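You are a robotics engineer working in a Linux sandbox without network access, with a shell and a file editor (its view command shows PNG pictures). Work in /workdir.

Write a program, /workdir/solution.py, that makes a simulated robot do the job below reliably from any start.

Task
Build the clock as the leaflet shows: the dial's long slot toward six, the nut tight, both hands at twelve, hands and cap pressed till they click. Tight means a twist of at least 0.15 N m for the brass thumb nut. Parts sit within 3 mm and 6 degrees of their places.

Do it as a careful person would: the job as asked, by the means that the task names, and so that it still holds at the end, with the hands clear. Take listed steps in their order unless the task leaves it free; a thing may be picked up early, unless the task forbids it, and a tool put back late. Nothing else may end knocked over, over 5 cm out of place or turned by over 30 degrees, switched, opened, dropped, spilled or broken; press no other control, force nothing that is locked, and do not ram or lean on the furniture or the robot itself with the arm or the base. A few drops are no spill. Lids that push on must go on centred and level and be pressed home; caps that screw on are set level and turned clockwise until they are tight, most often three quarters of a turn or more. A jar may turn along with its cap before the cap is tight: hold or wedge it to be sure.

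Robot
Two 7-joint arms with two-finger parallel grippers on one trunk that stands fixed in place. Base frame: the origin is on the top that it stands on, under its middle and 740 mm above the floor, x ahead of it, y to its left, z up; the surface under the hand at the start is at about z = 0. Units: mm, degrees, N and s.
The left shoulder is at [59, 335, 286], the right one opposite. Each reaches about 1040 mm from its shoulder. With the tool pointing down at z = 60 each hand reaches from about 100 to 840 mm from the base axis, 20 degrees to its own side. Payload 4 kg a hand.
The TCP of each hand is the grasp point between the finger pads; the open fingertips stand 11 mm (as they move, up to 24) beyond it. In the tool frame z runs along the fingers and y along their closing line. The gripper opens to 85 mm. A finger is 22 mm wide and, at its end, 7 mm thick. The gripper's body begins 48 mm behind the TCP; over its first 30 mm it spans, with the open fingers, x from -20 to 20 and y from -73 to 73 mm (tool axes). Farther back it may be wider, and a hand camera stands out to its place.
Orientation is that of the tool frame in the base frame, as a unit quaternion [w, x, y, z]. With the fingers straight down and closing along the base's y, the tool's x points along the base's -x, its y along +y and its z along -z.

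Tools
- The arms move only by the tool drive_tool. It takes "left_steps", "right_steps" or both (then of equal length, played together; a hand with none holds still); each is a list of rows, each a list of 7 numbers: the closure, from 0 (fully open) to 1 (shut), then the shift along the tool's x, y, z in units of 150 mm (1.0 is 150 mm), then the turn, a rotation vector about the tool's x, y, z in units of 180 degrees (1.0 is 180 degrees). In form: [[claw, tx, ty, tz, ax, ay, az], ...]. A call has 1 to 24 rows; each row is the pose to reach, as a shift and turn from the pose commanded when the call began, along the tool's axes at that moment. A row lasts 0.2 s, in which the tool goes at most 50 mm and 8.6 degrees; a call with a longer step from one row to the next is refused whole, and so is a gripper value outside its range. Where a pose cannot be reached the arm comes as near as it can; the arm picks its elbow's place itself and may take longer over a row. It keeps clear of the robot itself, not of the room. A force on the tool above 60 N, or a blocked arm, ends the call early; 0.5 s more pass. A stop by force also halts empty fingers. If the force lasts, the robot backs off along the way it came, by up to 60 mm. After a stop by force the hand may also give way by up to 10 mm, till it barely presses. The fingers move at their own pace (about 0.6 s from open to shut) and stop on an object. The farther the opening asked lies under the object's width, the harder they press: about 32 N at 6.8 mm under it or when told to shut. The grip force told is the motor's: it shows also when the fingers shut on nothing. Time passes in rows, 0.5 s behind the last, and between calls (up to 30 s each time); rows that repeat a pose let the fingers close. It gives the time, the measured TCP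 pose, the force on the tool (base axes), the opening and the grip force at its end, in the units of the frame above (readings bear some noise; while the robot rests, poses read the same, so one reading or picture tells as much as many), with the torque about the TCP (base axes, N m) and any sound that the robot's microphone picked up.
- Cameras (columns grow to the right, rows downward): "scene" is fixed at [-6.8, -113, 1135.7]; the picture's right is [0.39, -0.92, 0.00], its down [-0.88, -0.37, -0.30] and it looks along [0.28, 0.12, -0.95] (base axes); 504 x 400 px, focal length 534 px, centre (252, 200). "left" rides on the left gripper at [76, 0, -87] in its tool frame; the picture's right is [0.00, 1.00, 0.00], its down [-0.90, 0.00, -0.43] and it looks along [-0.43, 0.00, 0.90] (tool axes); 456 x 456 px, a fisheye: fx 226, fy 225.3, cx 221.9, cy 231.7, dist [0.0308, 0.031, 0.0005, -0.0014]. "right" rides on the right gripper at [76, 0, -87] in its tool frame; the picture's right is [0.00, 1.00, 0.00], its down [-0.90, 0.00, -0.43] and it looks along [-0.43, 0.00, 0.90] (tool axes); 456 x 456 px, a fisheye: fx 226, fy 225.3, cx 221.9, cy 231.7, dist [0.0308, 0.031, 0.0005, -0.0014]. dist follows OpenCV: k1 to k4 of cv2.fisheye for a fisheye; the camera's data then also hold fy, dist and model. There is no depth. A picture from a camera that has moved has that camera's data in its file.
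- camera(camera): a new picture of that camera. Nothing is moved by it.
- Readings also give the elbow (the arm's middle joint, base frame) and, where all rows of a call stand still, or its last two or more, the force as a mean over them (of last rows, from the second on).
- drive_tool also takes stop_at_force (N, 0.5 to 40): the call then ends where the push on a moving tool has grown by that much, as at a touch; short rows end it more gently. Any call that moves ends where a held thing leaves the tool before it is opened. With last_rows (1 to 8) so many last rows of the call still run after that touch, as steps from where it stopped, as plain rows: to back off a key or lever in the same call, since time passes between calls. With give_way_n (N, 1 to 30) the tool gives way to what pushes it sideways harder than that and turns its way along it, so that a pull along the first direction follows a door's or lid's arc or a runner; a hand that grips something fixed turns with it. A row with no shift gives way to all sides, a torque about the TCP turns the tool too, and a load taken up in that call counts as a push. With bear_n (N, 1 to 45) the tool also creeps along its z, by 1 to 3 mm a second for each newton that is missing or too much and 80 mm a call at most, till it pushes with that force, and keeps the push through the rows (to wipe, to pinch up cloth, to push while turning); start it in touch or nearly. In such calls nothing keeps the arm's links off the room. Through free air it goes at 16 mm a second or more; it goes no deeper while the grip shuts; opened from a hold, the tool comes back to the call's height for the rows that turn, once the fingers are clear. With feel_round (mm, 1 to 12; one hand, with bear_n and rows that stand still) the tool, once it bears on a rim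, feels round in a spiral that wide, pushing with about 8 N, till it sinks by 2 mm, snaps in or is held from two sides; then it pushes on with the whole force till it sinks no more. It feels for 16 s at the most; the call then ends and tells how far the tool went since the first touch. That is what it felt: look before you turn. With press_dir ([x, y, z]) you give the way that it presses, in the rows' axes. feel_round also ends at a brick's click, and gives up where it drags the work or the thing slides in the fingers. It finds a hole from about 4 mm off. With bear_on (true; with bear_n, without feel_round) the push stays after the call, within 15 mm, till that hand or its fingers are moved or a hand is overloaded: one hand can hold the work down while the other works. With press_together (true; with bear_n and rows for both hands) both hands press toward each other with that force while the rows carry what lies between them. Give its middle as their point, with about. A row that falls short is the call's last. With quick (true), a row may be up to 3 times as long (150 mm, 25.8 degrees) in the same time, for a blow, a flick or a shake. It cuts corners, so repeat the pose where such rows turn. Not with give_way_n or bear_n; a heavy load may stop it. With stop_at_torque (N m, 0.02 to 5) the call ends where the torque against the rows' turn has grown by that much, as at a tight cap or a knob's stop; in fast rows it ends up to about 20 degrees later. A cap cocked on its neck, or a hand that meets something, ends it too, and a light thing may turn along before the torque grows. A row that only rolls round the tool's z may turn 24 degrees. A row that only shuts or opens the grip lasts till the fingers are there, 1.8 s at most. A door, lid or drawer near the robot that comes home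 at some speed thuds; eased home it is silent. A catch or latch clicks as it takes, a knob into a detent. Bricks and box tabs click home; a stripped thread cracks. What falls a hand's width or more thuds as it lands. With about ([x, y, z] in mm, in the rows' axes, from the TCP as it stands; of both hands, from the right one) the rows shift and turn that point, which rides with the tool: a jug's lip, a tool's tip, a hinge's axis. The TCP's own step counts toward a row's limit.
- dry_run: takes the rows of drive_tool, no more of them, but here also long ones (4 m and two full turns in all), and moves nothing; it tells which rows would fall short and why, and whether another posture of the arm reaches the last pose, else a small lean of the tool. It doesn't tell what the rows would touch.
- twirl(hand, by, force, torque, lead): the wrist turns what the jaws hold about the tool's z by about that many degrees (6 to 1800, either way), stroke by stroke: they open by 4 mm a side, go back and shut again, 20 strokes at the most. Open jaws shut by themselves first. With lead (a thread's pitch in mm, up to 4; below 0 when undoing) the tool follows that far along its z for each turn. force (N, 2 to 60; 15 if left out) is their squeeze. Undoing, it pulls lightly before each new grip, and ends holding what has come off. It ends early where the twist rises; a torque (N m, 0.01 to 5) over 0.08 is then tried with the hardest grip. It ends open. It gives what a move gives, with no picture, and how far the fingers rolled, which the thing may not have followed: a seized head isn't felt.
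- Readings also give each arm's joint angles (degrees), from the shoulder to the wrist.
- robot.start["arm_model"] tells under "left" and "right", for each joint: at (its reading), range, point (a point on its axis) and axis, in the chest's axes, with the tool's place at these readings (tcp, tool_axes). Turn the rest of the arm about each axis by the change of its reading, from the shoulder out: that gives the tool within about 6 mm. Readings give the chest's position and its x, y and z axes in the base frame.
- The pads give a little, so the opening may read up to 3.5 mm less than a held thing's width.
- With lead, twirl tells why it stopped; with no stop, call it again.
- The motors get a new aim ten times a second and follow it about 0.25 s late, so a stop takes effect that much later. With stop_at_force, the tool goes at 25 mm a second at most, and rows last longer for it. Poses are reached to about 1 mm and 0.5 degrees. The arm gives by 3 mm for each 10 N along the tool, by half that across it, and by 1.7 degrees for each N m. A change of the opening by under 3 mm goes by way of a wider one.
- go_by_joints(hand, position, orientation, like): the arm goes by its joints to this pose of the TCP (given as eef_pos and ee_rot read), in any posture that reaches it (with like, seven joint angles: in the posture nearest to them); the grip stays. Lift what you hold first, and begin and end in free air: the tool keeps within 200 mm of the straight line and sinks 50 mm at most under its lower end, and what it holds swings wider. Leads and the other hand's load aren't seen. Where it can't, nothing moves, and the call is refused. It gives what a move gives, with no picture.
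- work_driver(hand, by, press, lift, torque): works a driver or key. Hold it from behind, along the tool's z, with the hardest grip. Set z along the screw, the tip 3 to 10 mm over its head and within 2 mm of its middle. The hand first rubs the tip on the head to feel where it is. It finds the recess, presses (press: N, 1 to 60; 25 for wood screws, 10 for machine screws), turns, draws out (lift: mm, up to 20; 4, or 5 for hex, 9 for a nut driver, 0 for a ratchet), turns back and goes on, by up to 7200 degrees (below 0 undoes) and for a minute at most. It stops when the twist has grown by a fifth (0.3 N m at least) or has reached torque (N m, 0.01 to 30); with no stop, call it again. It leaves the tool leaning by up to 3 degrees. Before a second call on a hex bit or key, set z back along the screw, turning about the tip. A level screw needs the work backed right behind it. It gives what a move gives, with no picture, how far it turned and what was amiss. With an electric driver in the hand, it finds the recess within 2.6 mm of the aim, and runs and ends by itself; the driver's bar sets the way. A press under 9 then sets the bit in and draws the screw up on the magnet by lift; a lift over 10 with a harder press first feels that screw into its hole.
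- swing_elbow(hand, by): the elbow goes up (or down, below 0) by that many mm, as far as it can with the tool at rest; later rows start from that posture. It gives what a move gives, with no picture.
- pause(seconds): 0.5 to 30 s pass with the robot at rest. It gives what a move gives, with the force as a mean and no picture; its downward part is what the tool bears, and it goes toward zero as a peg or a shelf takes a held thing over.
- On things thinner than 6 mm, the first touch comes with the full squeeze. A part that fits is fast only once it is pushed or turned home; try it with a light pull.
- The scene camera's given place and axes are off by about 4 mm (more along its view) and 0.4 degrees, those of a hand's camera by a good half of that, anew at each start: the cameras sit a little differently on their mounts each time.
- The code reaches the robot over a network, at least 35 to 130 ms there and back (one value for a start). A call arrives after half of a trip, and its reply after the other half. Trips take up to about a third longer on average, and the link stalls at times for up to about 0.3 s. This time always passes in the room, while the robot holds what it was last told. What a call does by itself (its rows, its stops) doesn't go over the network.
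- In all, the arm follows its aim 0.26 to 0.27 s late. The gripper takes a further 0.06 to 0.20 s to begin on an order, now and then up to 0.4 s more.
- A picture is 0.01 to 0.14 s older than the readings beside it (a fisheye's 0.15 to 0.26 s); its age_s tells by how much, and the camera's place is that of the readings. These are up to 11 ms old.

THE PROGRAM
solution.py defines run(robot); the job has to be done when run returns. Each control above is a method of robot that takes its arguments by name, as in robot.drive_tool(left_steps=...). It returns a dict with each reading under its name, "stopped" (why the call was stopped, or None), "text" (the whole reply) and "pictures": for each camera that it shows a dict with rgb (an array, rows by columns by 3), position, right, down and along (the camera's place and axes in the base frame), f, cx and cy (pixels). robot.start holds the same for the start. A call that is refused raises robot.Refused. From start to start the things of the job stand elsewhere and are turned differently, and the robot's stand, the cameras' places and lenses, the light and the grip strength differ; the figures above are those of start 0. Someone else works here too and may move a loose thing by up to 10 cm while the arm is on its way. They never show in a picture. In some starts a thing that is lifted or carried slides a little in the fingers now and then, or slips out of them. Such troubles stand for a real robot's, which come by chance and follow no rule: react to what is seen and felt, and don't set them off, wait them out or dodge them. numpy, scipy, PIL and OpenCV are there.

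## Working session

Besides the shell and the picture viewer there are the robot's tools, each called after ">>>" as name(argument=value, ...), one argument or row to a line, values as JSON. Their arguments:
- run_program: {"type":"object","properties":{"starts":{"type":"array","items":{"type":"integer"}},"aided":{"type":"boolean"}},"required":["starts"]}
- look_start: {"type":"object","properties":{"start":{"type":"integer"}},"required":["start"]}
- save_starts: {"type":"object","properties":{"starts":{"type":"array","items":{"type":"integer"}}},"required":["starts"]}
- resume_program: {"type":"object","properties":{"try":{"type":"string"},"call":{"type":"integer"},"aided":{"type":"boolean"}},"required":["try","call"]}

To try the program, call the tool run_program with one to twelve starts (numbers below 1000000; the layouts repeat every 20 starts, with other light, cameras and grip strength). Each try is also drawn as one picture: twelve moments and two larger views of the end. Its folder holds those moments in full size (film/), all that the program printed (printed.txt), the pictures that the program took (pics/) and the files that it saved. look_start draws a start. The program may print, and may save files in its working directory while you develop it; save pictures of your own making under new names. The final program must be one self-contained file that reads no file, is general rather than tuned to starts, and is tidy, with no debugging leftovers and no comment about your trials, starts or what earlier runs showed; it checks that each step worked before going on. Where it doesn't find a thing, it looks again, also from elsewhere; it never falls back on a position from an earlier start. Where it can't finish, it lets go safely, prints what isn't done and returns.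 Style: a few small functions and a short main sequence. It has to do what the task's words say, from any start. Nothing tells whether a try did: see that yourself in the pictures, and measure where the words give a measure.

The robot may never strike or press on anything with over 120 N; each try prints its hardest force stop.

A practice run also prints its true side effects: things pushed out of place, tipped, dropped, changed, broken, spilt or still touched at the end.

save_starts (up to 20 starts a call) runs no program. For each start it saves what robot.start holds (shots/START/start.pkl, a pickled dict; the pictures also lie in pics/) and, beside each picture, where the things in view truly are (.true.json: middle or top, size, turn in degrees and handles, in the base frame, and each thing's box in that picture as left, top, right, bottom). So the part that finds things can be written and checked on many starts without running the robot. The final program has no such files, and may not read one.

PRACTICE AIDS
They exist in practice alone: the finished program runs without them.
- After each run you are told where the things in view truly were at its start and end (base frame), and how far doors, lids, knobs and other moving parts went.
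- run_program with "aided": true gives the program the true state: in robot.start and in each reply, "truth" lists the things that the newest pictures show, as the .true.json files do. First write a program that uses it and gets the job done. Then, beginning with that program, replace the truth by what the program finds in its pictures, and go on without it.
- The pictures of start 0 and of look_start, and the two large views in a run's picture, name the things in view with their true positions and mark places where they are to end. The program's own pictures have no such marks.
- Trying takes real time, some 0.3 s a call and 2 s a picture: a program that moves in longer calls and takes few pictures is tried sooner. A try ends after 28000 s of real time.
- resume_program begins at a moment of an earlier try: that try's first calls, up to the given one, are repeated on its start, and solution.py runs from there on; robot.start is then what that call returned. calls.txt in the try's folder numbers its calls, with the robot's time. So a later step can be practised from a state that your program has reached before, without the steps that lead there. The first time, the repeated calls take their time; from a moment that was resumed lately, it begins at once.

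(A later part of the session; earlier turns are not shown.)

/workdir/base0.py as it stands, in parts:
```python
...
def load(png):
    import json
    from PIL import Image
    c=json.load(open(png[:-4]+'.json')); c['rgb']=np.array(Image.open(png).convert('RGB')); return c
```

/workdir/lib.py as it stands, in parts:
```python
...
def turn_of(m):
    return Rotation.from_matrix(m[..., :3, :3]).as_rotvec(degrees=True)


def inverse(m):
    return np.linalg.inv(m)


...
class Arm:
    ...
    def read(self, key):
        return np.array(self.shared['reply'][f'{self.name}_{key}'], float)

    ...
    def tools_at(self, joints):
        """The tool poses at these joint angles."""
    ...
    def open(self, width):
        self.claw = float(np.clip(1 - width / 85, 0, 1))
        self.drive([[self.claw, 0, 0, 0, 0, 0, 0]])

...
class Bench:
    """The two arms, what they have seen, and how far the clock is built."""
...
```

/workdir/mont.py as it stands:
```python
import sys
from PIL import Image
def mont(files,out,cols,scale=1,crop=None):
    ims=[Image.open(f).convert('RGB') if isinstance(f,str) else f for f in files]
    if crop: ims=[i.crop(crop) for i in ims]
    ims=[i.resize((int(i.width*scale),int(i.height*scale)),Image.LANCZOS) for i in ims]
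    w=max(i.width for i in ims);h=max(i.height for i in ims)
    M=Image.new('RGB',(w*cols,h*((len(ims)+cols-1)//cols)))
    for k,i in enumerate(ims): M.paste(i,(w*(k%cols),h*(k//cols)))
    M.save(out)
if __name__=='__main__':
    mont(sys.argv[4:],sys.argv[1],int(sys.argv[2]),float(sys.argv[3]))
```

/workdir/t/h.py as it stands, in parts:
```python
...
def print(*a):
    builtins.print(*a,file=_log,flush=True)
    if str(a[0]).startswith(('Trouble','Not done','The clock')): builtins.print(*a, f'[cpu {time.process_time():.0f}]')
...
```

>>> run_program(
  starts=[46,48,55,57,40,42,50,45],
)

```text
start 46: the program ran to its end; ended at 2245 s after 1013 calls; force stops 0; side effects: none; picture: runs/034_start46/film.png
truly, at the start (base frame, mm): oak clock back middle [264.0, -130.0, 33.0], turned -90.0 degrees; orange glass bead middle [97.0, 171.0, 10.0], turned 165.0 degrees; green glass bead middle [347.0, 292.0, 10.0], turned 4.0 degrees; green glass bead middle [88.0, 222.0, 10.0], turned -158.0 degrees; blue glass bead middle [310.0, 25.0, 10.0], turned 37.0 degrees; green glass bead middle [76.0, 52.0, 10.0], turned -1.0 degrees; green glass bead middle [82.0, 102.0, 10.0], turned 142.0 degrees; blue glass bead middle [125.0, 127.0, 10.0], turned -165.0 degrees; green glass bead middle [169.0, 298.0, 10.0], turned 178.0 degrees; green glass bead middle [172.0, 222.0, 19.0], turned 104.0 degrees; blue glass bead middle [93.0, -144.0, 10.0], turned 79.0 degrees; green glass bead middle [-27.0, 224.0, 10.0], turned -145.0 degrees; green glass bead middle [396.0, 152.0, 10.0], turned -177.0 degrees; sand dollar dial middle [313.0, -445.0, 38.0], turned -90.0 degrees; brass thumb nut middle [369.0, -288.0, 11.0], turned 69.0 degrees;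 short hour hand middle [134.0, -567.0, 3.0], turned -139.0 degrees
truly, at the end (base frame, mm): oak clock back middle [262.0, -129.0, 33.0], turned -90.0 degrees; orange glass bead middle [350.0, -130.0, 25.0], turned -75.0 degrees; green glass bead middle [347.0, 292.0, 10.0], turned 4.0 degrees; green glass bead middle [199.0, -215.0, 25.0], turned -85.0 degrees; blue glass bead middle [249.0, -228.0, 25.0], turned 52.0 degrees; green glass bead middle [336.0, -179.0, 25.0], turned -15.0 degrees; green glass bead middle [300.0, -43.0, 25.0], turned 172.0 degrees; blue glass bead middle [250.0, -29.0, 25.0], turned 105.0 degrees; green glass bead middle [163.0, -178.0, 25.0], turned -123.0 degrees; green glass bead middle [299.0, -215.0, 25.0], turned -136.0 degrees; blue glass bead middle [150.0, -129.0, 25.0], turned 50.0 degrees; green glass bead middle [164.0, -79.0, 25.0], turned 140.0 degrees; green glass bead middle [200.0, -43.0, 25.0], turned -57.0 degrees; sand dollar dial middle [250.0, -130.0, 36.0], turned -91.0 degrees; brass thumb nut middle [250.0, -129.0, 42.0], turned 29.0 degrees; short hour hand middle [134.0, -567.0, 3.0], turned -139.0 degrees
Trouble: the left hand cannot get there. [cpu 42]
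Trouble: the left hand cannot get there. [cpu 54]
Trouble: the left hand cannot get there. [cpu 65]
Trouble: the right hand cannot get there. [cpu 82]
Trouble: the right hand cannot get there. [cpu 104]
Trouble: the right hand cannot get there. [cpu 124]
Trouble: the right hand cannot get there. [cpu 140]
Trouble: the right hand cannot get there. [cpu 156]
Trouble: the left hand cannot get there. [cpu 169]
Trouble: the left hand cannot get there. [cpu 182]
Trouble: the right hand cannot get there. [cpu 196]
Trouble: the left hand cannot get there. [cpu 207]
Trouble: the left hand cannot get there. [cpu 218]
Trouble: the left hand cannot get there. [cpu 229]
Trouble: the left hand cannot get there. [cpu 240]
Trouble: the left hand cannot get there. [cpu 250]
Trouble: the right hand cannot get there. [cpu 254]
Not done: the green bead at 11, the hour hand, the minute hand, the cap. [cpu 254]

start 48: the program ran to its end; ended at 767 s after 351 calls; force stops 0; side effects: none; picture: runs/034_start48/film.png
truly, at the start (base frame, mm): oak clock back middle [261.0, -144.0, 33.0], turned -93.0 degrees; orange glass bead middle [239.0, 284.0, 9.0], turned 172.0 degrees; green glass bead middle [289.0, 283.0, 10.0], turned -111.0 degrees; green glass bead middle [270.0, 20.0, 9.0], turned -166.0 degrees; blue glass bead middle [406.0, 249.0, 9.0], turned 72.0 degrees; green glass bead middle [129.0, 226.0, 10.0], turned -9.0 degrees; green glass bead middle [-17.0, 175.0, 10.0], turned -58.0 degrees; blue glass bead middle [202.0, 21.0, 9.0], turned 170.0 degrees; green glass bead middle [275.0, 331.0, 10.0], turned 162.0 degrees; green glass bead middle [79.0, 72.0, 10.0], turned 172.0 degrees; blue glass bead middle [178.0, 337.0, 10.0], turned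 9.0 degrees; green glass bead middle [155.0, 289.0, 10.0], turned 178.0 degrees; green glass bead middle [106.0, 17.0, 10.0], turned 3.0 degrees; sand dollar dial middle [313.0, -445.0, 38.0], turned -90.0 degrees; brass thumb nut middle [307.0, -353.0, 17.0], turned -4.0 degrees; short hour hand middle [196.0, -580.0, 3.0], turned -61.0 degrees
truly, at the end (base frame, mm): oak clock back middle [262.0, -145.0, 33.0], turned -93.0 degrees; orange glass bead middle [239.0, 284.0, 9.0], turned 172.0 degrees; green glass bead middle [289.0, 283.0, 10.0], turned -111.0 degrees; green glass bead middle [270.0, 20.0, 9.0], turned -166.0 degrees; blue glass bead middle [406.0, 249.0, 9.0], turned 72.0 degrees; green glass bead middle [129.0, 226.0, 10.0], turned -9.0 degrees; green glass bead middle [-17.0, 175.0, 10.0], turned -58.0 degrees; blue glass bead middle [202.0, 21.0, 9.0], turned 170.0 degrees; green glass bead middle [275.0, 331.0, 10.0], turned 162.0 degrees; green glass bead middle [79.0, 72.0, 10.0], turned 172.0 degrees; blue glass bead middle [178.0, 337.0, 10.0], turned 9.0 degrees; green glass bead middle [155.0, 289.0, 10.0], turned 178.0 degrees; green glass bead middle [106.0, 17.0, 10.0], turned 3.0 degrees; sand dollar dial middle [250.0, -144.0, 36.0], turned -93.0 degrees; brass thumb nut middle [307.0, -353.0, 17.0], turned -4.0 degrees; short hour hand middle [196.0, -580.0, 3.0], turned -61.0 degrees
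Trouble: the right hand cannot get there. [cpu 85]
Trouble: the right hand cannot get there. [cpu 95]
Trouble: the right hand cannot get there. [cpu 166]
Trouble: the right hand cannot get there. [cpu 176]
Trouble: the right hand cannot get there. [cpu 188]
Trouble: the right hand cannot get there. [cpu 199]
Trouble: the right hand cannot get there. [cpu 278]
Not done: the nut on the thread, the nut tight, the orange bead at 12, the blue bead at 3, the blue bead at 6, the blue bead at 9, the green bead at 1, the green bead at 2, the green bead at 4, the green bead at 5, the green bead at 7, the green bead at 8, the green bead at 10, the green bead at 11, the hour hand, the minute hand, the cap. [cpu 278]

start 55: the program ran to its end; ended at 1717 s after 801 calls; force stops 0; side effects: none; picture: runs/034_start55/film.png
truly, at the start (base frame, mm): oak clock back middle [364.0, -230.0, 33.0], turned -90.0 degrees; orange glass bead middle [513.0, -41.0, 9.0], turned 64.0 degrees; green glass bead middle [445.0, 227.0, 10.0], turned -81.0 degrees; green glass bead middle [254.0, -74.0, 10.0], turned -102.0 degrees; blue glass bead middle [190.0, 54.0, 10.0], turned -18.0 degrees; green glass bead middle [303.0, 236.0, 10.0], turned 166.0 degrees; green glass bead middle [412.0, -72.0, 10.0], turned 140.0 degrees; blue glass bead middle [463.0, -73.0, 10.0], turned 72.0 degrees; green glass bead middle [52.0, 93.0, 10.0], turned 59.0 degrees; green glass bead middle [490.0, 20.0, 10.0], turned -148.0 degrees; blue glass bead middle [212.0, 197.0, 10.0], turned -13.0 degrees; green glass bead middle [352.0, 165.0, 10.0], turned -31.0 degrees; green glass bead middle [139.0, -259.0, 10.0], turned 82.0 degrees; sand dollar dial middle [413.0,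 -545.0, 38.0], turned -90.0 degrees; brass thumb nut middle [400.0, -389.0, 12.0], turned -172.0 degrees; short hour hand middle [293.0, -656.0, 10.0], turned -178.0 degrees
truly, at the end (base frame, mm): oak clock back middle [361.0, -230.0, 33.0], turned -90.0 degrees; orange glass bead middle [449.0, -230.0, 25.0], turned -45.0 degrees; green glass bead middle [445.0, 227.0, 10.0], turned -81.0 degrees; green glass bead middle [434.0, -281.0, 25.0], turned 137.0 degrees; blue glass bead middle [347.0, -330.0, 25.0], turned 130.0 degrees; green glass bead middle [303.0, 236.0, 10.0], turned 166.0 degrees; green glass bead middle [412.0, -72.0, 10.0], turned 140.0 degrees; blue glass bead middle [348.0, -131.0, 25.0], turned -49.0 degrees; green glass bead middle [52.0, 93.0, 10.0], turned 59.0 degrees; green glass bead middle [490.0, 20.0, 10.0], turned -148.0 degrees; blue glass bead middle [249.0, -229.0, 25.0], turned -179.0 degrees; green glass bead middle [352.0, 165.0, 10.0], turned -31.0 degrees; green glass bead middle [470.0, -100.0, 10.0], turned 140.0 degrees; sand dollar dial middle [349.0, -230.0, 36.0], turned -91.0 degrees; brass thumb nut middle [348.0, -230.0, 42.0], turned 153.0 degrees; short hour hand middle [293.0, -656.0, 10.0], turned -178.0 degrees
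Trouble: the right hand cannot get there. [cpu 9]
Trouble: the right hand cannot get there. [cpu 13]
Trouble: the right hand cannot get there. [cpu 16]
Trouble: the dial is not on the shaft. [cpu 30]
Trouble: the right hand cannot get there. [cpu 57]
Trouble: the left hand cannot get there. [cpu 69]
Trouble: the left hand cannot get there. [cpu 98]
Trouble: the left hand cannot get there. [cpu 120]
Trouble: the right hand cannot get there. [cpu 132]
Trouble: the left hand cannot get there. [cpu 146]
Trouble: the left hand cannot get there. [cpu 160]
Trouble: the right hand cannot get there. [cpu 172]
Trouble: the right hand cannot get there. [cpu 181]
Trouble: the right hand cannot get there. [cpu 193]
Trouble: the right hand cannot get there. [cpu 201]
Trouble: the right hand cannot get there. [cpu 209]
Trouble: the left hand cannot get there. [cpu 225]
Trouble: the left hand cannot get there. [cpu 228]
Trouble: the left hand cannot get there. [cpu 233]
Trouble: the left hand cannot get there. [cpu 237]
Trouble: the left hand cannot get there. [cpu 240]
Trouble: the left hand cannot get there. [cpu 244]
Trouble: the left hand cannot get there. [cpu 249]
Not done: the green bead at 2, the green bead at 4, the green bead at 5, the green bead at 7, the green bead at 8, the green bead at 10, the green bead at 11, the hour hand, the minute hand, the cap. [cpu 249]

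start 57: the program ran to its end; ended at 1369 s after 657 calls; force stops 0; side effects: none; picture: runs/034_start57/film.png
truly, at the start (base frame, mm): oak clock back middle [360.0, -146.0, 33.0], turned 86.0 degrees; orange glass bead middle [193.0, 198.0, 10.0], turned 161.0 degrees; green glass bead middle [437.0, 22.0, 10.0], turned 179.0 degrees; green glass bead middle [300.0, 360.0, 10.0], turned -148.0 degrees; blue glass bead middle [445.0, 89.0, 19.0], turned -90.0 degrees; green glass bead middle [227.0, 24.0, 9.0], turned -26.0 degrees; green glass bead middle [246.0, 353.0, 10.0], turned -173.0 degrees; blue glass bead middle [431.0, 285.0, 10.0], turned 77.0 degrees; green glass bead middle [229.0, 209.0, 10.0], turned -12.0 degrees; green glass bead middle [311.0, 290.0, 10.0], turned -57.0 degrees; blue glass bead middle [79.0, 216.0, 10.0], turned -139.0 degrees; green glass bead middle [188.0, 147.0, 10.0], turned -158.0 degrees; green glass bead middle [187.0, 8.0, 10.0], turned -81.0 degrees; sand dollar dial middle [413.0, -445.0, 38.0], turned -90.0 degrees; brass thumb nut middle [453.0, -354.0, 17.0], turned -155.0 degrees; short hour hand middle [207.0, -539.0, 3.0], turned -92.0 degrees
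truly, at the end (base frame, mm): oak clock back middle [359.0, -148.0, 33.0], turned 86.0 degrees; orange glass bead middle [271.0, -141.0, 25.0], turned 111.0 degrees; green glass bead middle [288.0, -93.0, 25.0], turned 174.0 degrees; green glass bead middle [300.0, 360.0, 10.0], turned -148.0 degrees; blue glass bead middle [378.0, -50.0, 25.0], turned 161.0 degrees; green glass bead middle [227.0, 24.0, 9.0], turned -26.0 degrees; green glass bead middle [246.0, 353.0, 10.0], turned -173.0 degrees; blue glass bead middle [471.0, -156.0, 25.0], turned -153.0 degrees; green glass bead middle [229.0, 209.0, 10.0], turned -12.0 degrees; green glass bead middle [311.0, 290.0, 10.0], turned -57.0 degrees; blue glass bead middle [364.0, -248.0, 25.0], turned -10.0 degrees; green glass bead middle [428.0, -66.0, 25.0], turned 66.0 degrees; green glass bead middle [327.0, -58.0, 25.0], turned -131.0 degrees; sand dollar dial middle [371.0, -149.0, 36.0], turned 87.0 degrees; brass thumb nut middle [371.0, -149.0, 42.0], turned -142.0 degrees; short hour hand middle [207.0, -539.0, 3.0], turned -92.0 degrees
Trouble: the left hand cannot get there. [cpu 22]
Trouble: the right hand cannot get there. [cpu 59]
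Trouble: the left hand cannot get there. [cpu 80]
Trouble: the left hand cannot get there. [cpu 94]
Trouble: the right hand cannot get there. [cpu 108]
Trouble: the left hand cannot get there. [cpu 126]
Trouble: the left hand cannot get there. [cpu 139]
Trouble: the right hand cannot get there. [cpu 151]
Trouble: the left hand cannot get there. [cpu 165]
Not done: the green bead at 5, the green bead at 7, the green bead at 8, the green bead at 10, the green bead at 11, the hour hand, the minute hand, the cap. [cpu 165]

start 40: the program ran to its end; ended at 1626 s after 777 calls; force stops 0; side effects: none; picture: runs/034_start40/film.png
truly, at the start (base frame, mm): oak clock back middle [266.0, -74.0, 33.0], turned -98.0 degrees; orange glass bead middle [374.0, 392.0, 10.0], turned -69.0 degrees; green glass bead middle [417.0, 334.0, 10.0], turned 152.0 degrees; green glass bead middle [120.0, 146.0, 10.0], turned 112.0 degrees; blue glass bead middle [445.0, 139.0, 19.0], turned -90.0 degrees; green glass bead middle [209.0, 229.0, 10.0], turned 162.0 degrees; green glass bead middle [486.0, 57.0, 10.0], turned 160.0 degrees; blue glass bead middle [387.0, 271.0, 19.0], turned -90.0 degrees; green glass bead middle [208.0, 138.0, 10.0], turned 48.0 degrees; green glass bead middle [307.0, 329.0, 10.0], turned -13.0 degrees; blue glass bead middle [193.0, 288.0, 10.0], turned 42.0 degrees; green glass bead middle [247.0, 332.0, 10.0], turned 88.0 degrees; green glass bead middle [288.0, 391.0, 10.0], turned 4.0 degrees; sand dollar dial middle [413.0, -395.0, 38.0], turned -90.0 degrees; brass thumb nut middle [429.0, -253.0, 17.0], turned 113.0 degrees; short hour hand middle [363.0, -539.0, 3.0], turned 39.0 degrees
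truly, at the end (base frame, mm): oak clock back middle [266.0, -75.0, 33.0], turned -98.0 degrees; orange glass bead middle [353.0, -88.0, 25.0], turned 148.0 degrees; green glass bead middle [333.0, -135.0, 25.0], turned -172.0 degrees; green glass bead middle [217.0, 20.0, 25.0], turned 75.0 degrees; blue glass bead middle [239.0, -172.0, 25.0], turned -114.0 degrees; green glass bead middle [176.0, -11.0, 25.0], turned 109.0 degrees; green glass bead middle [291.0, -165.0, 25.0], turned 105.0 degrees; blue glass bead middle [156.0, -58.0, 25.0], turned -99.0 degrees; green glass bead middle [162.0, -109.0, 25.0], turned 70.0 degrees; green glass bead middle [347.0, -36.0, 25.0], turned -66.0 degrees; blue glass bead middle [269.0, 26.0, 25.0], turned 138.0 degrees; green glass bead middle [193.0, -151.0, 25.0], turned -160.0 degrees; green glass bead middle [317.0, 6.0, 25.0], turned -155.0 degrees; sand dollar dial middle [254.0, -73.0, 36.0], turned -99.0 degrees; brass thumb nut middle [254.0, -73.0, 42.0], turned 165.0 degrees; short hour hand middle [275.0, -76.0, 51.0], turned -98.0 degrees
Trouble: the right hand cannot get there. [cpu 29]
Trouble: the right hand cannot get there. [cpu 56]
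Trouble: the right hand cannot get there. [cpu 67]
Trouble: the right hand cannot get there. [cpu 81]
Trouble: the right hand cannot get there. [cpu 97]
Trouble: the right hand cannot get there. [cpu 111]
Trouble: the right hand cannot get there. [cpu 122]
The clock is built. [cpu 180]

start 42: the program ran to its end; ended at 1639 s after 779 calls; force stops 0; side effects: none; picture: runs/034_start42/film.png
truly, at the start (base frame, mm): oak clock back middle [281.0, -96.0, 33.0], turned 95.0 degrees; orange glass bead middle [117.0, 194.0, 10.0], turned 146.0 degrees; green glass bead middle [313.0, 79.0, 10.0], turned 105.0 degrees; green glass bead middle [240.0, 331.0, 10.0], turned 58.0 degrees; blue glass bead middle [187.0, 77.0, 9.0], turned 173.0 degrees; green glass bead middle [406.0, 87.0, 10.0], turned -146.0 degrees; green glass bead middle [167.0, 146.0, 10.0], turned -88.0 degrees; blue glass bead middle [395.0, 371.0, 10.0], turned 89.0 degrees; green glass bead middle [368.0, 333.0, 10.0], turned -171.0 degrees; green glass bead middle [198.0, 329.0, 10.0], turned -37.0 degrees; blue glass bead middle [324.0, 350.0, 10.0], turned 169.0 degrees; green glass bead middle [165.0, 283.0, 10.0], turned 154.0 degrees; green glass bead middle [365.0, 68.0, 10.0], turned -3.0 degrees; sand dollar dial middle [363.0, -395.0, 38.0], turned -90.0 degrees; brass thumb nut middle [301.0, -296.0, 17.0], turned -28.0 degrees; short hour hand middle [239.0, -445.0, 15.0], turned 93.0 degrees
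truly, at the end (base frame, mm): oak clock back middle [283.0, -95.0, 33.0], turned 95.0 degrees; orange glass bead middle [196.0, -103.0, 25.0], turned 165.0 degrees; green glass bead middle [313.0, 79.0, 10.0], turned 105.0 degrees; green glass bead middle [240.0, 331.0, 10.0], turned 58.0 degrees; blue glass bead middle [187.0, 77.0, 9.0], turned 173.0 degrees; green glass bead middle [406.0, 87.0, 10.0], turned -146.0 degrees; green glass bead middle [167.0, 146.0, 10.0], turned -88.0 degrees; blue glass bead middle [288.0, 5.0, 25.0], turned 33.0 degrees; green glass bead middle [368.0, 333.0, 10.0], turned -171.0 degrees; green glass bead middle [198.0, 329.0, 10.0], turned -37.0 degrees; blue glass bead middle [324.0, 350.0, 10.0], turned 169.0 degrees; green glass bead middle [365.0, 68.0, 10.0], turned -3.0 degrees; sand dollar dial middle [294.0, -94.0, 36.0], turned 95.0 degrees; brass thumb nut middle [295.0, -94.0, 42.0], turned -79.0 degrees; short hour hand middle [240.0, -444.0, 15.0], turned 93.0 degrees; long minute hand middle [243.0, -296.0, 15.0], turned 36.0 degrees
Trouble: the right hand cannot get there. [cpu 38]
Trouble: the right hand cannot get there. [cpu 49]
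Trouble: the right hand cannot get there. [cpu 58]
Trouble: the left hand cannot get there. [cpu 70]
Trouble: the right hand cannot get there. [cpu 87]
Trouble: the right hand cannot get there. [cpu 97]
Trouble: the right hand cannot get there. [cpu 106]
Trouble: the right hand cannot get there. [cpu 116]
Trouble: the right hand cannot get there. [cpu 136]
Trouble: the right hand cannot get there. [cpu 158]
Trouble: the left hand cannot get there. [cpu 175]
Trouble: the right hand cannot get there. [cpu 185]
Trouble: the right hand cannot get there. [cpu 196]
Trouble: the right hand cannot get there. [cpu 205]
Trouble: the right hand cannot get there. [cpu 218]
Trouble: the right hand cannot get there. [cpu 228]
Trouble: the left hand cannot get there. [cpu 246]
Not done: the blue bead at 6, the blue bead at 9, the green bead at 1, the green bead at 2, the green bead at 4, the green bead at 5, the green bead at 7, the green bead at 8, the green bead at 10, the green bead at 11, the hour hand, the minute hand, the cap. [cpu 246]

start 50: the program ran to its end; ended at 187 s after 101 calls; force stops 0; side effects: none; picture: runs/034_start50/film.png
truly, at the start (base frame, mm): oak clock back middle [364.0, -30.0, 33.0], turned -90.0 degrees; orange glass bead middle [253.0, 413.0, 10.0], turned -21.0 degrees; green glass bead middle [204.0, 263.0, 10.0], turned 106.0 degrees; green glass bead middle [206.0, 202.0, 9.0], turned -84.0 degrees; blue glass bead middle [396.0, 446.0, 10.0], turned -92.0 degrees; green glass bead middle [293.0, 380.0, 10.0], turned 147.0 degrees; green glass bead middle [203.0, 360.0, 10.0], turned -159.0 degrees; blue glass bead middle [194.0, 312.0, 10.0], turned -87.0 degrees; green glass bead middle [362.0, 383.0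, 10.0], turned 98.0 degrees; green glass bead middle [191.0, 22.0, 10.0], turned 171.0 degrees; blue glass bead middle [440.0, 402.0, 10.0], turned 75.0 degrees; green glass bead middle [183.0, -80.0, 10.0], turned 114.0 degrees; green glass bead middle [142.0, 197.0, 10.0], turned 74.0 degrees; sand dollar dial middle [418.0, -337.0, 38.0], turned -87.0 degrees; brass thumb nut middle [450.0, -232.0, 17.0], turned -170.0 degrees; short hour hand middle [170.0, -414.0, 3.0], turned -165.0 degrees
truly, at the end (base frame, mm): oak clock back middle [364.0, -30.0, 33.0], turned -90.0 degrees; orange glass bead middle [253.0, 413.0, 10.0], turned -21.0 degrees; green glass bead middle [204.0, 263.0, 10.0], turned 106.0 degrees; green glass bead middle [206.0, 202.0, 9.0], turned -84.0 degrees; green glass bead middle [293.0, 380.0, 10.0], turned 147.0 degrees; green glass bead middle [203.0, 360.0, 10.0], turned -159.0 degrees; blue glass bead middle [194.0, 312.0, 10.0], turned -87.0 degrees; green glass bead middle [191.0, 22.0, 10.0], turned 171.0 degrees; green glass bead middle [183.0, -80.0, 10.0], turned 114.0 degrees; green glass bead middle [142.0, 197.0, 10.0], turned 74.0 degrees; sand dollar dial middle [418.0, -337.0, 38.0], turned -87.0 degrees; brass thumb nut middle [450.0, -232.0, 17.0], turned -170.0 degrees; short hour hand middle [170.0, -414.0, 3.0], turned -165.0 degrees; long minute hand middle [112.0, -226.0, 3.0], turned 78.0 degrees; brass centre cap middle [254.0, -267.0, 18.0], turned -144.0 degrees; leaflet middle [622.0, -29.0, 133.0], turned -89.0 degrees
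Trouble: the left hand cannot get there. [cpu 12]
Trouble: the left hand cannot get there. [cpu 16]
Trouble: the left hand cannot get there. [cpu 21]
Trouble: the left hand cannot get there. [cpu 25]
Trouble: the left hand cannot get there. [cpu 30]
Trouble: the left hand cannot get there. [cpu 35]
Trouble: the left hand cannot get there. [cpu 40]
Trouble: the left hand cannot get there. [cpu 45]
Trouble: the left hand cannot get there. [cpu 50]
Trouble: the left hand cannot get there. [cpu 55]
Trouble: the left hand cannot get there. [cpu 60]
Trouble: the left hand cannot get there. [cpu 65]
Trouble: the left hand cannot get there. [cpu 70]
Trouble: the left hand cannot get there. [cpu 75]
Not done: the dial on the shaft, the long slot toward six, the nut on the thread, the nut tight, the orange bead at 12, the blue bead at 3, the blue bead at 6, the blue bead at 9, the green bead at 1, the green bead at 2, the green bead at 4, the green bead at 5, the green bead at 7, the green bead at 8, the green bead at 10, the green bead at 11, the hour hand, the minute hand, the cap. [cpu 75]

start 45: the program ran to its end; ended at 1597 s after 733 calls; force stops 0; side effects: none; picture: runs/034_start45/film.png
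truly, at the start (base frame, mm): oak clock back middle [314.0, -46.0, 33.0], turned -90.0 degrees; orange glass bead middle [141.0, 257.0, 10.0], turned 162.0 degrees; green glass bead middle [266.0, 383.0, 10.0], turned 86.0 degrees; green glass bead middle [152.0, 307.0, 10.0], turned -87.0 degrees; blue glass bead middle [468.0, 160.0, 9.0], turned -109.0 degrees; green glass bead middle [154.0, 373.0, 10.0], turned -138.0 degrees; green glass bead middle [362.0, 442.0, 10.0], turned 63.0 degrees; blue glass bead middle [417.0, 398.0, 10.0], turned 68.0 degrees; green glass bead middle [369.0, 387.0, 10.0], turned -175.0 degrees; green glass bead middle [141.0, 136.0, 10.0], turned -57.0 degrees; blue glass bead middle [275.0, 120.0, 10.0], turned 93.0 degrees; green glass bead middle [146.0, 73.0, 10.0], turned -81.0 degrees; green glass bead middle [159.0, 198.0, 10.0], turned -90.0 degrees; sand dollar dial middle [363.0, -345.0, 38.0], turned -90.0 degrees; brass thumb nut middle [292.0, -259.0, 17.0], turned 22.0 degrees; short hour hand middle [250.0, -396.0, 15.0], turned -164.0 degrees
truly, at the end (base frame, mm): oak clock back middle [313.0, -47.0, 33.0], turned -89.0 degrees; orange glass bead middle [400.0, -46.0, 25.0], turned 12.0 degrees; green glass bead middle [266.0, 383.0, 10.0], turned 86.0 degrees; green glass bead middle [152.0, 307.0, 10.0], turned -87.0 degrees; blue glass bead middle [300.0, 53.0, 25.0], turned 83.0 degrees; green glass bead middle [154.0, 373.0, 10.0], turned -138.0 degrees; green glass bead middle [362.0, 442.0, 10.0], turned 63.0 degrees; blue glass bead middle [302.0, -147.0, 25.0], turned 130.0 degrees; green glass bead middle [369.0, 387.0, 10.0], turned -175.0 degrees; green glass bead middle [141.0, 136.0,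 10.0], turned -57.0 degrees; blue glass bead middle [200.0, -49.0, 25.0], turned -11.0 degrees; green glass bead middle [146.0, 73.0, 10.0], turned -81.0 degrees; green glass bead middle [159.0, 198.0, 10.0], turned -90.0 degrees; sand dollar dial middle [301.0, -48.0, 36.0], turned -89.0 degrees; brass thumb nut middle [300.0, -47.0, 42.0], turned 57.0 degrees; short hour hand middle [250.0, -396.0, 15.0], turned -164.0 degrees
Trouble: the left hand cannot get there. [cpu 28]
Trouble: the left hand cannot get there. [cpu 44]
Trouble: the left hand cannot get there. [cpu 77]
Trouble: the right hand cannot get there. [cpu 87]
Trouble: the right hand cannot get there. [cpu 98]
Trouble: the right hand cannot get there. [cpu 134]
Trouble: the right hand cannot get there. [cpu 144]
Trouble: the right hand cannot get there. [cpu 156]
Trouble: the right hand cannot get there. [cpu 167]
Trouble: the right hand cannot get there. [cpu 177]
Trouble: the right hand cannot get there. [cpu 188]
Trouble: the right hand cannot get there. [cpu 196]
Trouble: the right hand cannot get there. [cpu 206]
Trouble: the right hand cannot get there. [cpu 216]
Not done: the green bead at 1, the green bead at 2, the green bead at 4, the green bead at 5, the green bead at 7, the green bead at 8, the green bead at 10, the green bead at 11, the hour hand, the minute hand, the cap. [cpu 217]
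```

```bash
cd /workdir; for s in 46 48 55 57 40 42 50 45; do echo "$s legsNone $(grep -c 'legs None' runs/034_start$s/log.txt) refused $(grep -c REFUSED runs/034_start$s/log.txt)"; done; grep -h REFUSED runs/034_start*/log.txt | cut -c1-260 | awk 'NR%25==1' | head -20; echo; head -40 runs/034_start50/log.txt | cut -c1-220
```

```text
46 legsNone 155 refused 3
48 legsNone 56 refused 0
55 legsNone 198 refused 0
57 legsNone 87 refused 0
40 legsNone 61 refused 1
42 legsNone 164 refused 2
50 legsNone 112 refused 0
45 legsNone 122 refused 0
REFUSED right it found no way there; nothing moved [  78.   56.    1.   59.   -1.   65. -107.] [  78.   51.   -0.   60.    0.   68. -108.] [189.4 276.7 122.4]

   spot (array([ 420., -334.,   36.]), np.float64(0.0)) 3.14
   cal right [0.84, 0.4, -0.84, -0.21, 0.04, -0.0] [350.6 -28.8] -0.0 0.92 0.49
   cal left [-0.53, -0.61, 1.89, -0.46, 0.15, 0.01] [350.5 -30.1] 0.4 0.89 0.7
== done finding the parts 71.9
   legs None left [[350.0, -29.0, 117.0], [300.0, 600.0, 270.0]]
   legs None left [[350.0, -29.0, 117.0], [300.0, 600.0, 270.0]]
   legs None left [[350.0, -29.0, 117.0], [300.0, 600.0, 270.0]]
   legs None left [[350.0, -29.0, 117.0], [300.0, 600.0, 270.0]]
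   legs None left [[350.0, -29.0, 117.0], [300.0, 600.0, 270.0]]
   legs None left [[350.0, -29.0, 117.0], [300.0, 600.0, 270.0]]
   legs None left [[350.0, -29.0, 117.0], [300.0, 600.0, 270.0]]
   legs None left [[350.0, -29.0, 117.0], [300.0, 600.0, 270.0]]
Trouble: the left hand cannot get there.
   legs None left [[350.0, -29.0, 130.0], [185.0, 530.0, 220.0]]
   legs None left [[350.0, -29.0, 130.0], [113.0, 516.0, 219.0]]
   legs None left [[350.0, -29.0, 130.0], [181.0, 530.0, 220.0]]
   legs None left [[350.0, -29.0, 130.0], [207.0, 470.0, 220.0]]
   legs None left [[350.0, -29.0, 130.0], [192.0, 478.0, 223.0]]
   legs None left [[350.0, -29.0, 130.0], [90.0, 543.0, 207.0]]
   legs None left [[350.0, -29.0, 130.0], [207.0, 504.0, 220.0]]
   legs None left [[350.0, -29.0, 130.0], [89.0, 523.0, 211.0]]
Trouble: the left hand cannot get there.
   legs None left [[350.0, -29.0, 130.0], [97.0, 513.0, 220.0]]
   legs None left [[350.0, -29.0, 130.0], [182.0, 528.0, 220.0]]
   legs None left [[350.0, -29.0, 130.0], [97.0, 525.0, 219.0]]
   legs None left [[350.0, -29.0, 130.0], [191.0, 479.0, 220.0]]
   legs None left [[350.0, -29.0, 130.0], [181.0, 546.0, 217.0]]
   legs None left [[350.0, -29.0, 130.0], [176.0, 487.0, 223.0]]
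   legs None left [[350.0, -29.0, 130.0], [119.0, 584.0, 206.0]]
   legs None left [[350.0, -29.0, 130.0], [73.0, 532.0, 211.0]]
Trouble: the left hand cannot get there.
   legs None left [[350.0, -29.0, 130.0], [224.0, 480.0, 220.0]]
   legs None left [[350.0, -29.0, 130.0], [179.0, 488.0, 222.0]]
   legs None left [[350.0, -29.0, 130.0], [255.0, 392.0, 207.0]]
   legs None left [[350.0, -29.0, 130.0], [200.0, 536.0, 207.0]]
   legs None left [[350.0, -29.0, 130.0], [188.0, 439.0, 225.0]]
   legs None left [[350.0, -29.0, 130.0], [218.0, 439.0, 223.0]]
   legs None left [[350.0, -29.0, 130.0], [125.0, 519.0, 205.0]]
   legs None left [[350.0, -29.0, 130.0], [236.0, 448.0, 220.0]]
Trouble: the left hand cannot get there.
```

```bash
cd /workdir && cat t/r1.py | head -70; cat dd.py | sed -n 1,200p | cut -c1-200 | grep -n -A14 'class Fake'; cat > /tmp/fk.py <<'EOF'
import sys; sys.path.insert(0,'.')
from lib import *
import pickle
class R: pass
for s in (0,3,10,15):
    r=R(); r.start=pickle.load(open(f'shots/{s}/start.pkl','rb'))
    b=Bench(r)
    for a in b.arms:
        t=a.tools_at(a.read('joint angles')[None])[0]
        print(s,a.name,(t-a.tool)[:3,3].round(1),turn_of(inverse(t)@a.tool).round(2))
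EOF
python3 /tmp/fk.py; head -c 1500 runs/034_start50/calls.txt
```

```text
import sys,time; sys.path.insert(0,'.')
from dd import *
import lib, collections
from g1 import bench_of
stats=collections.Counter()
def setq(arm,goal,q):
    r=arm.shared['reply']; r[arm.name+'_eef_pos']=goal[:3,3]; r[arm.name+'_ee_rot']=np.roll(Rotation.from_matrix(goal[:3,:3]).as_quat(),1); r[arm.name+'_joint angles']=q; r[arm.name+'_gripper_width']=30; arm.aim=goal
def line(arm,goal,*a,**k):
    o,room=arm.postures(goal[None]); q=o[0,np.abs(o[0]-arm.read('joint angles')).sum(-1).argmin()]; setq(arm,goal,q); stats['line']+=1
def swing(arm,goal,q): setq(arm,goal,q); stats['swing']+=1
Arm.line=line; Arm.swing=swing; Arm.look=lambda a:None
def pr(*a):
    stats[a[0].strip()+(str(a[1]) if 'legs' in a[0] else '')]+=1
    if a[1] is None and stats['   p']<6: stats['   p']+=1; print(*a)
lib.print=pr
rng=np.random.default_rng(1)
for s in (26,35):
    B,V=bench_of(s); B.arms[0].robot.Refused=KeyError
    t=time.time()
    for k in range(60):
        arm=B.arms[rng.integers(2)]
        p=np.array([rng.uniform(-30,B.stand[0]+100),arm.side*rng.uniform(-350,600),10])
        if distance_to(ROBOT_SOLIDS,p[None])[0]<10: continue
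        try:
            if rng.random()<0.3: park(arm,B.solids())
            look_at(arm,p,B.solids()); stats['ok']+=1
        except Trouble as e: print(e,p); stats['fail']+=1
    print(s,stats,time.time()-t)
30:class Fake:
31-    def __init__(s,n):
32-        s.start=pickle.load(open(f'shots/{n}/start.pkl','rb'))
33-        s.sh={'reply':s.start}; s.L=Arm(s,'left',s.sh); s.R=Arm(s,'right',s.sh)
34-def truth(n):
35-    out={}
36-    for f in glob.glob(f'shots/{n}/pics/*.true.json'):
37-        for t in [x for x in json.load(open(f)).values() if isinstance(x,list)][0]: out[(t['name'],tuple(t['centre']))]=t
38-    return list(out.values())
39-def tfind(T,key): return [t for t in T if key in t['name']][0]
40-def backof(T):
41-    t=tfind(T,'oak'); yaw=t['yaw']+90; return np.array([*t['centre'][:2],22])-12.5*heading(yaw),yaw
42-def calibrate(views,back): return fit_pose(views, back_outline, back, (*FLAT, 3, 3, 3, 0.25, 0.25, 0.1), reaches=(8, 6, 4, 2, 1.5))
43-def cal9(s):
44-    V=run9(s); out={}
0 left [ 6.5  1.3 -1.7] [ 0.09 -0.01  0.03]
0 right [ 6.   1.  -2.3] [ 0.04  0.   -0.04]
3 left [ 3.7 -1.4 -0.2] [-0.03  0.08 -0.09]
3 right [11.1 -0.2 -5.4] [-0.05  0.03 -0.05]
10 left [-6.4  0.6  1.4] [ 0.01  0.06 -0.  ]
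10 right [ 1.8  0.7 -0.2] [0.04 0.04 0.06]
15 left [ 2.8 -1.9 -1.5] [-0.04  0.06 -0.14]
15 right [-11.5   0.1   3.6] [-0.04  0.01  0.01]
1 3.4 s go_by_joints
2 4.8 s drive_tool
3 9.0 s go_by_joints
4 9.1 s camera
5 11.8 s go_by_joints
6 11.8 s camera
7 15.9 s go_by_joints
8 16.1 s camera
9 18.8 s go_by_joints
10 18.9 s camera
11 22.3 s go_by_joints
12 23.5 s drive_tool
13 25.7 s drive_tool
14 25.8 s camera
15 28.6 s drive_tool
16 28.7 s camera
17 32.2 s go_by_joints
18 32.3 s camera
19 35.1 s go_by_joints
20 35.2 s camera
21 39.8 s drive_tool
22 40.8 s drive_tool
23 40.8 s camera
24 42.2 s drive_tool
25 42.3 s camera
26 44.2 s drive_tool
27 44.3 s camera
28 45.2 s drive_tool
29 47.1 s drive_tool
30 47.2 s camera
31 49.2 s drive_tool
32 49.3 s camera
33 51.1 s drive_tool
34 51.2 s camera
35 56.2 s go_by_joints
36 59.6 s go_by_joints
37 60.7 s go_by_joints
38 62.2 s drive_tool
39 62.3 s camera
40 63.4 s drive_tool
41 63.5 s camera
42 64.9 s drive_tool
43 65.0 s camera
44 65.8 s drive_tool
45 67.5 s drive_tool
46 67.6 s camera
47 69.9 s drive_tool
48 70.0 s camera
49 71.9 s drive_tool
50 72.0 s camera
51 80.2 s drive_tool
52 81.3 s drive_tool
53 82.3 s drive_tool
54 83.3 s drive_tool
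55 88.3 s drive_tool
56 89.3 s drive_tool
57 90.1 s drive_tool
58 91.1 s drive_tool
59 97.1 s drive_tool
60 98.2 s drive_tool
61 99.0 s drive_tool
62 100.5 s drive_tool
63 105.7 s drive_tool
64 106.7 s drive_tool
65 107.5 s drive_tool
66 108.8 s drive_tool
67 113.8 s drive_tool
68 115.0 s drive_tool
69 115.8 s drive_tool
70 116.8 s drive_tool
71 123.1 s drive_tool
72 124.3 s drive_tool
73 125.2 s drive_tool
74 126.2 s drive_tool
75 1
```

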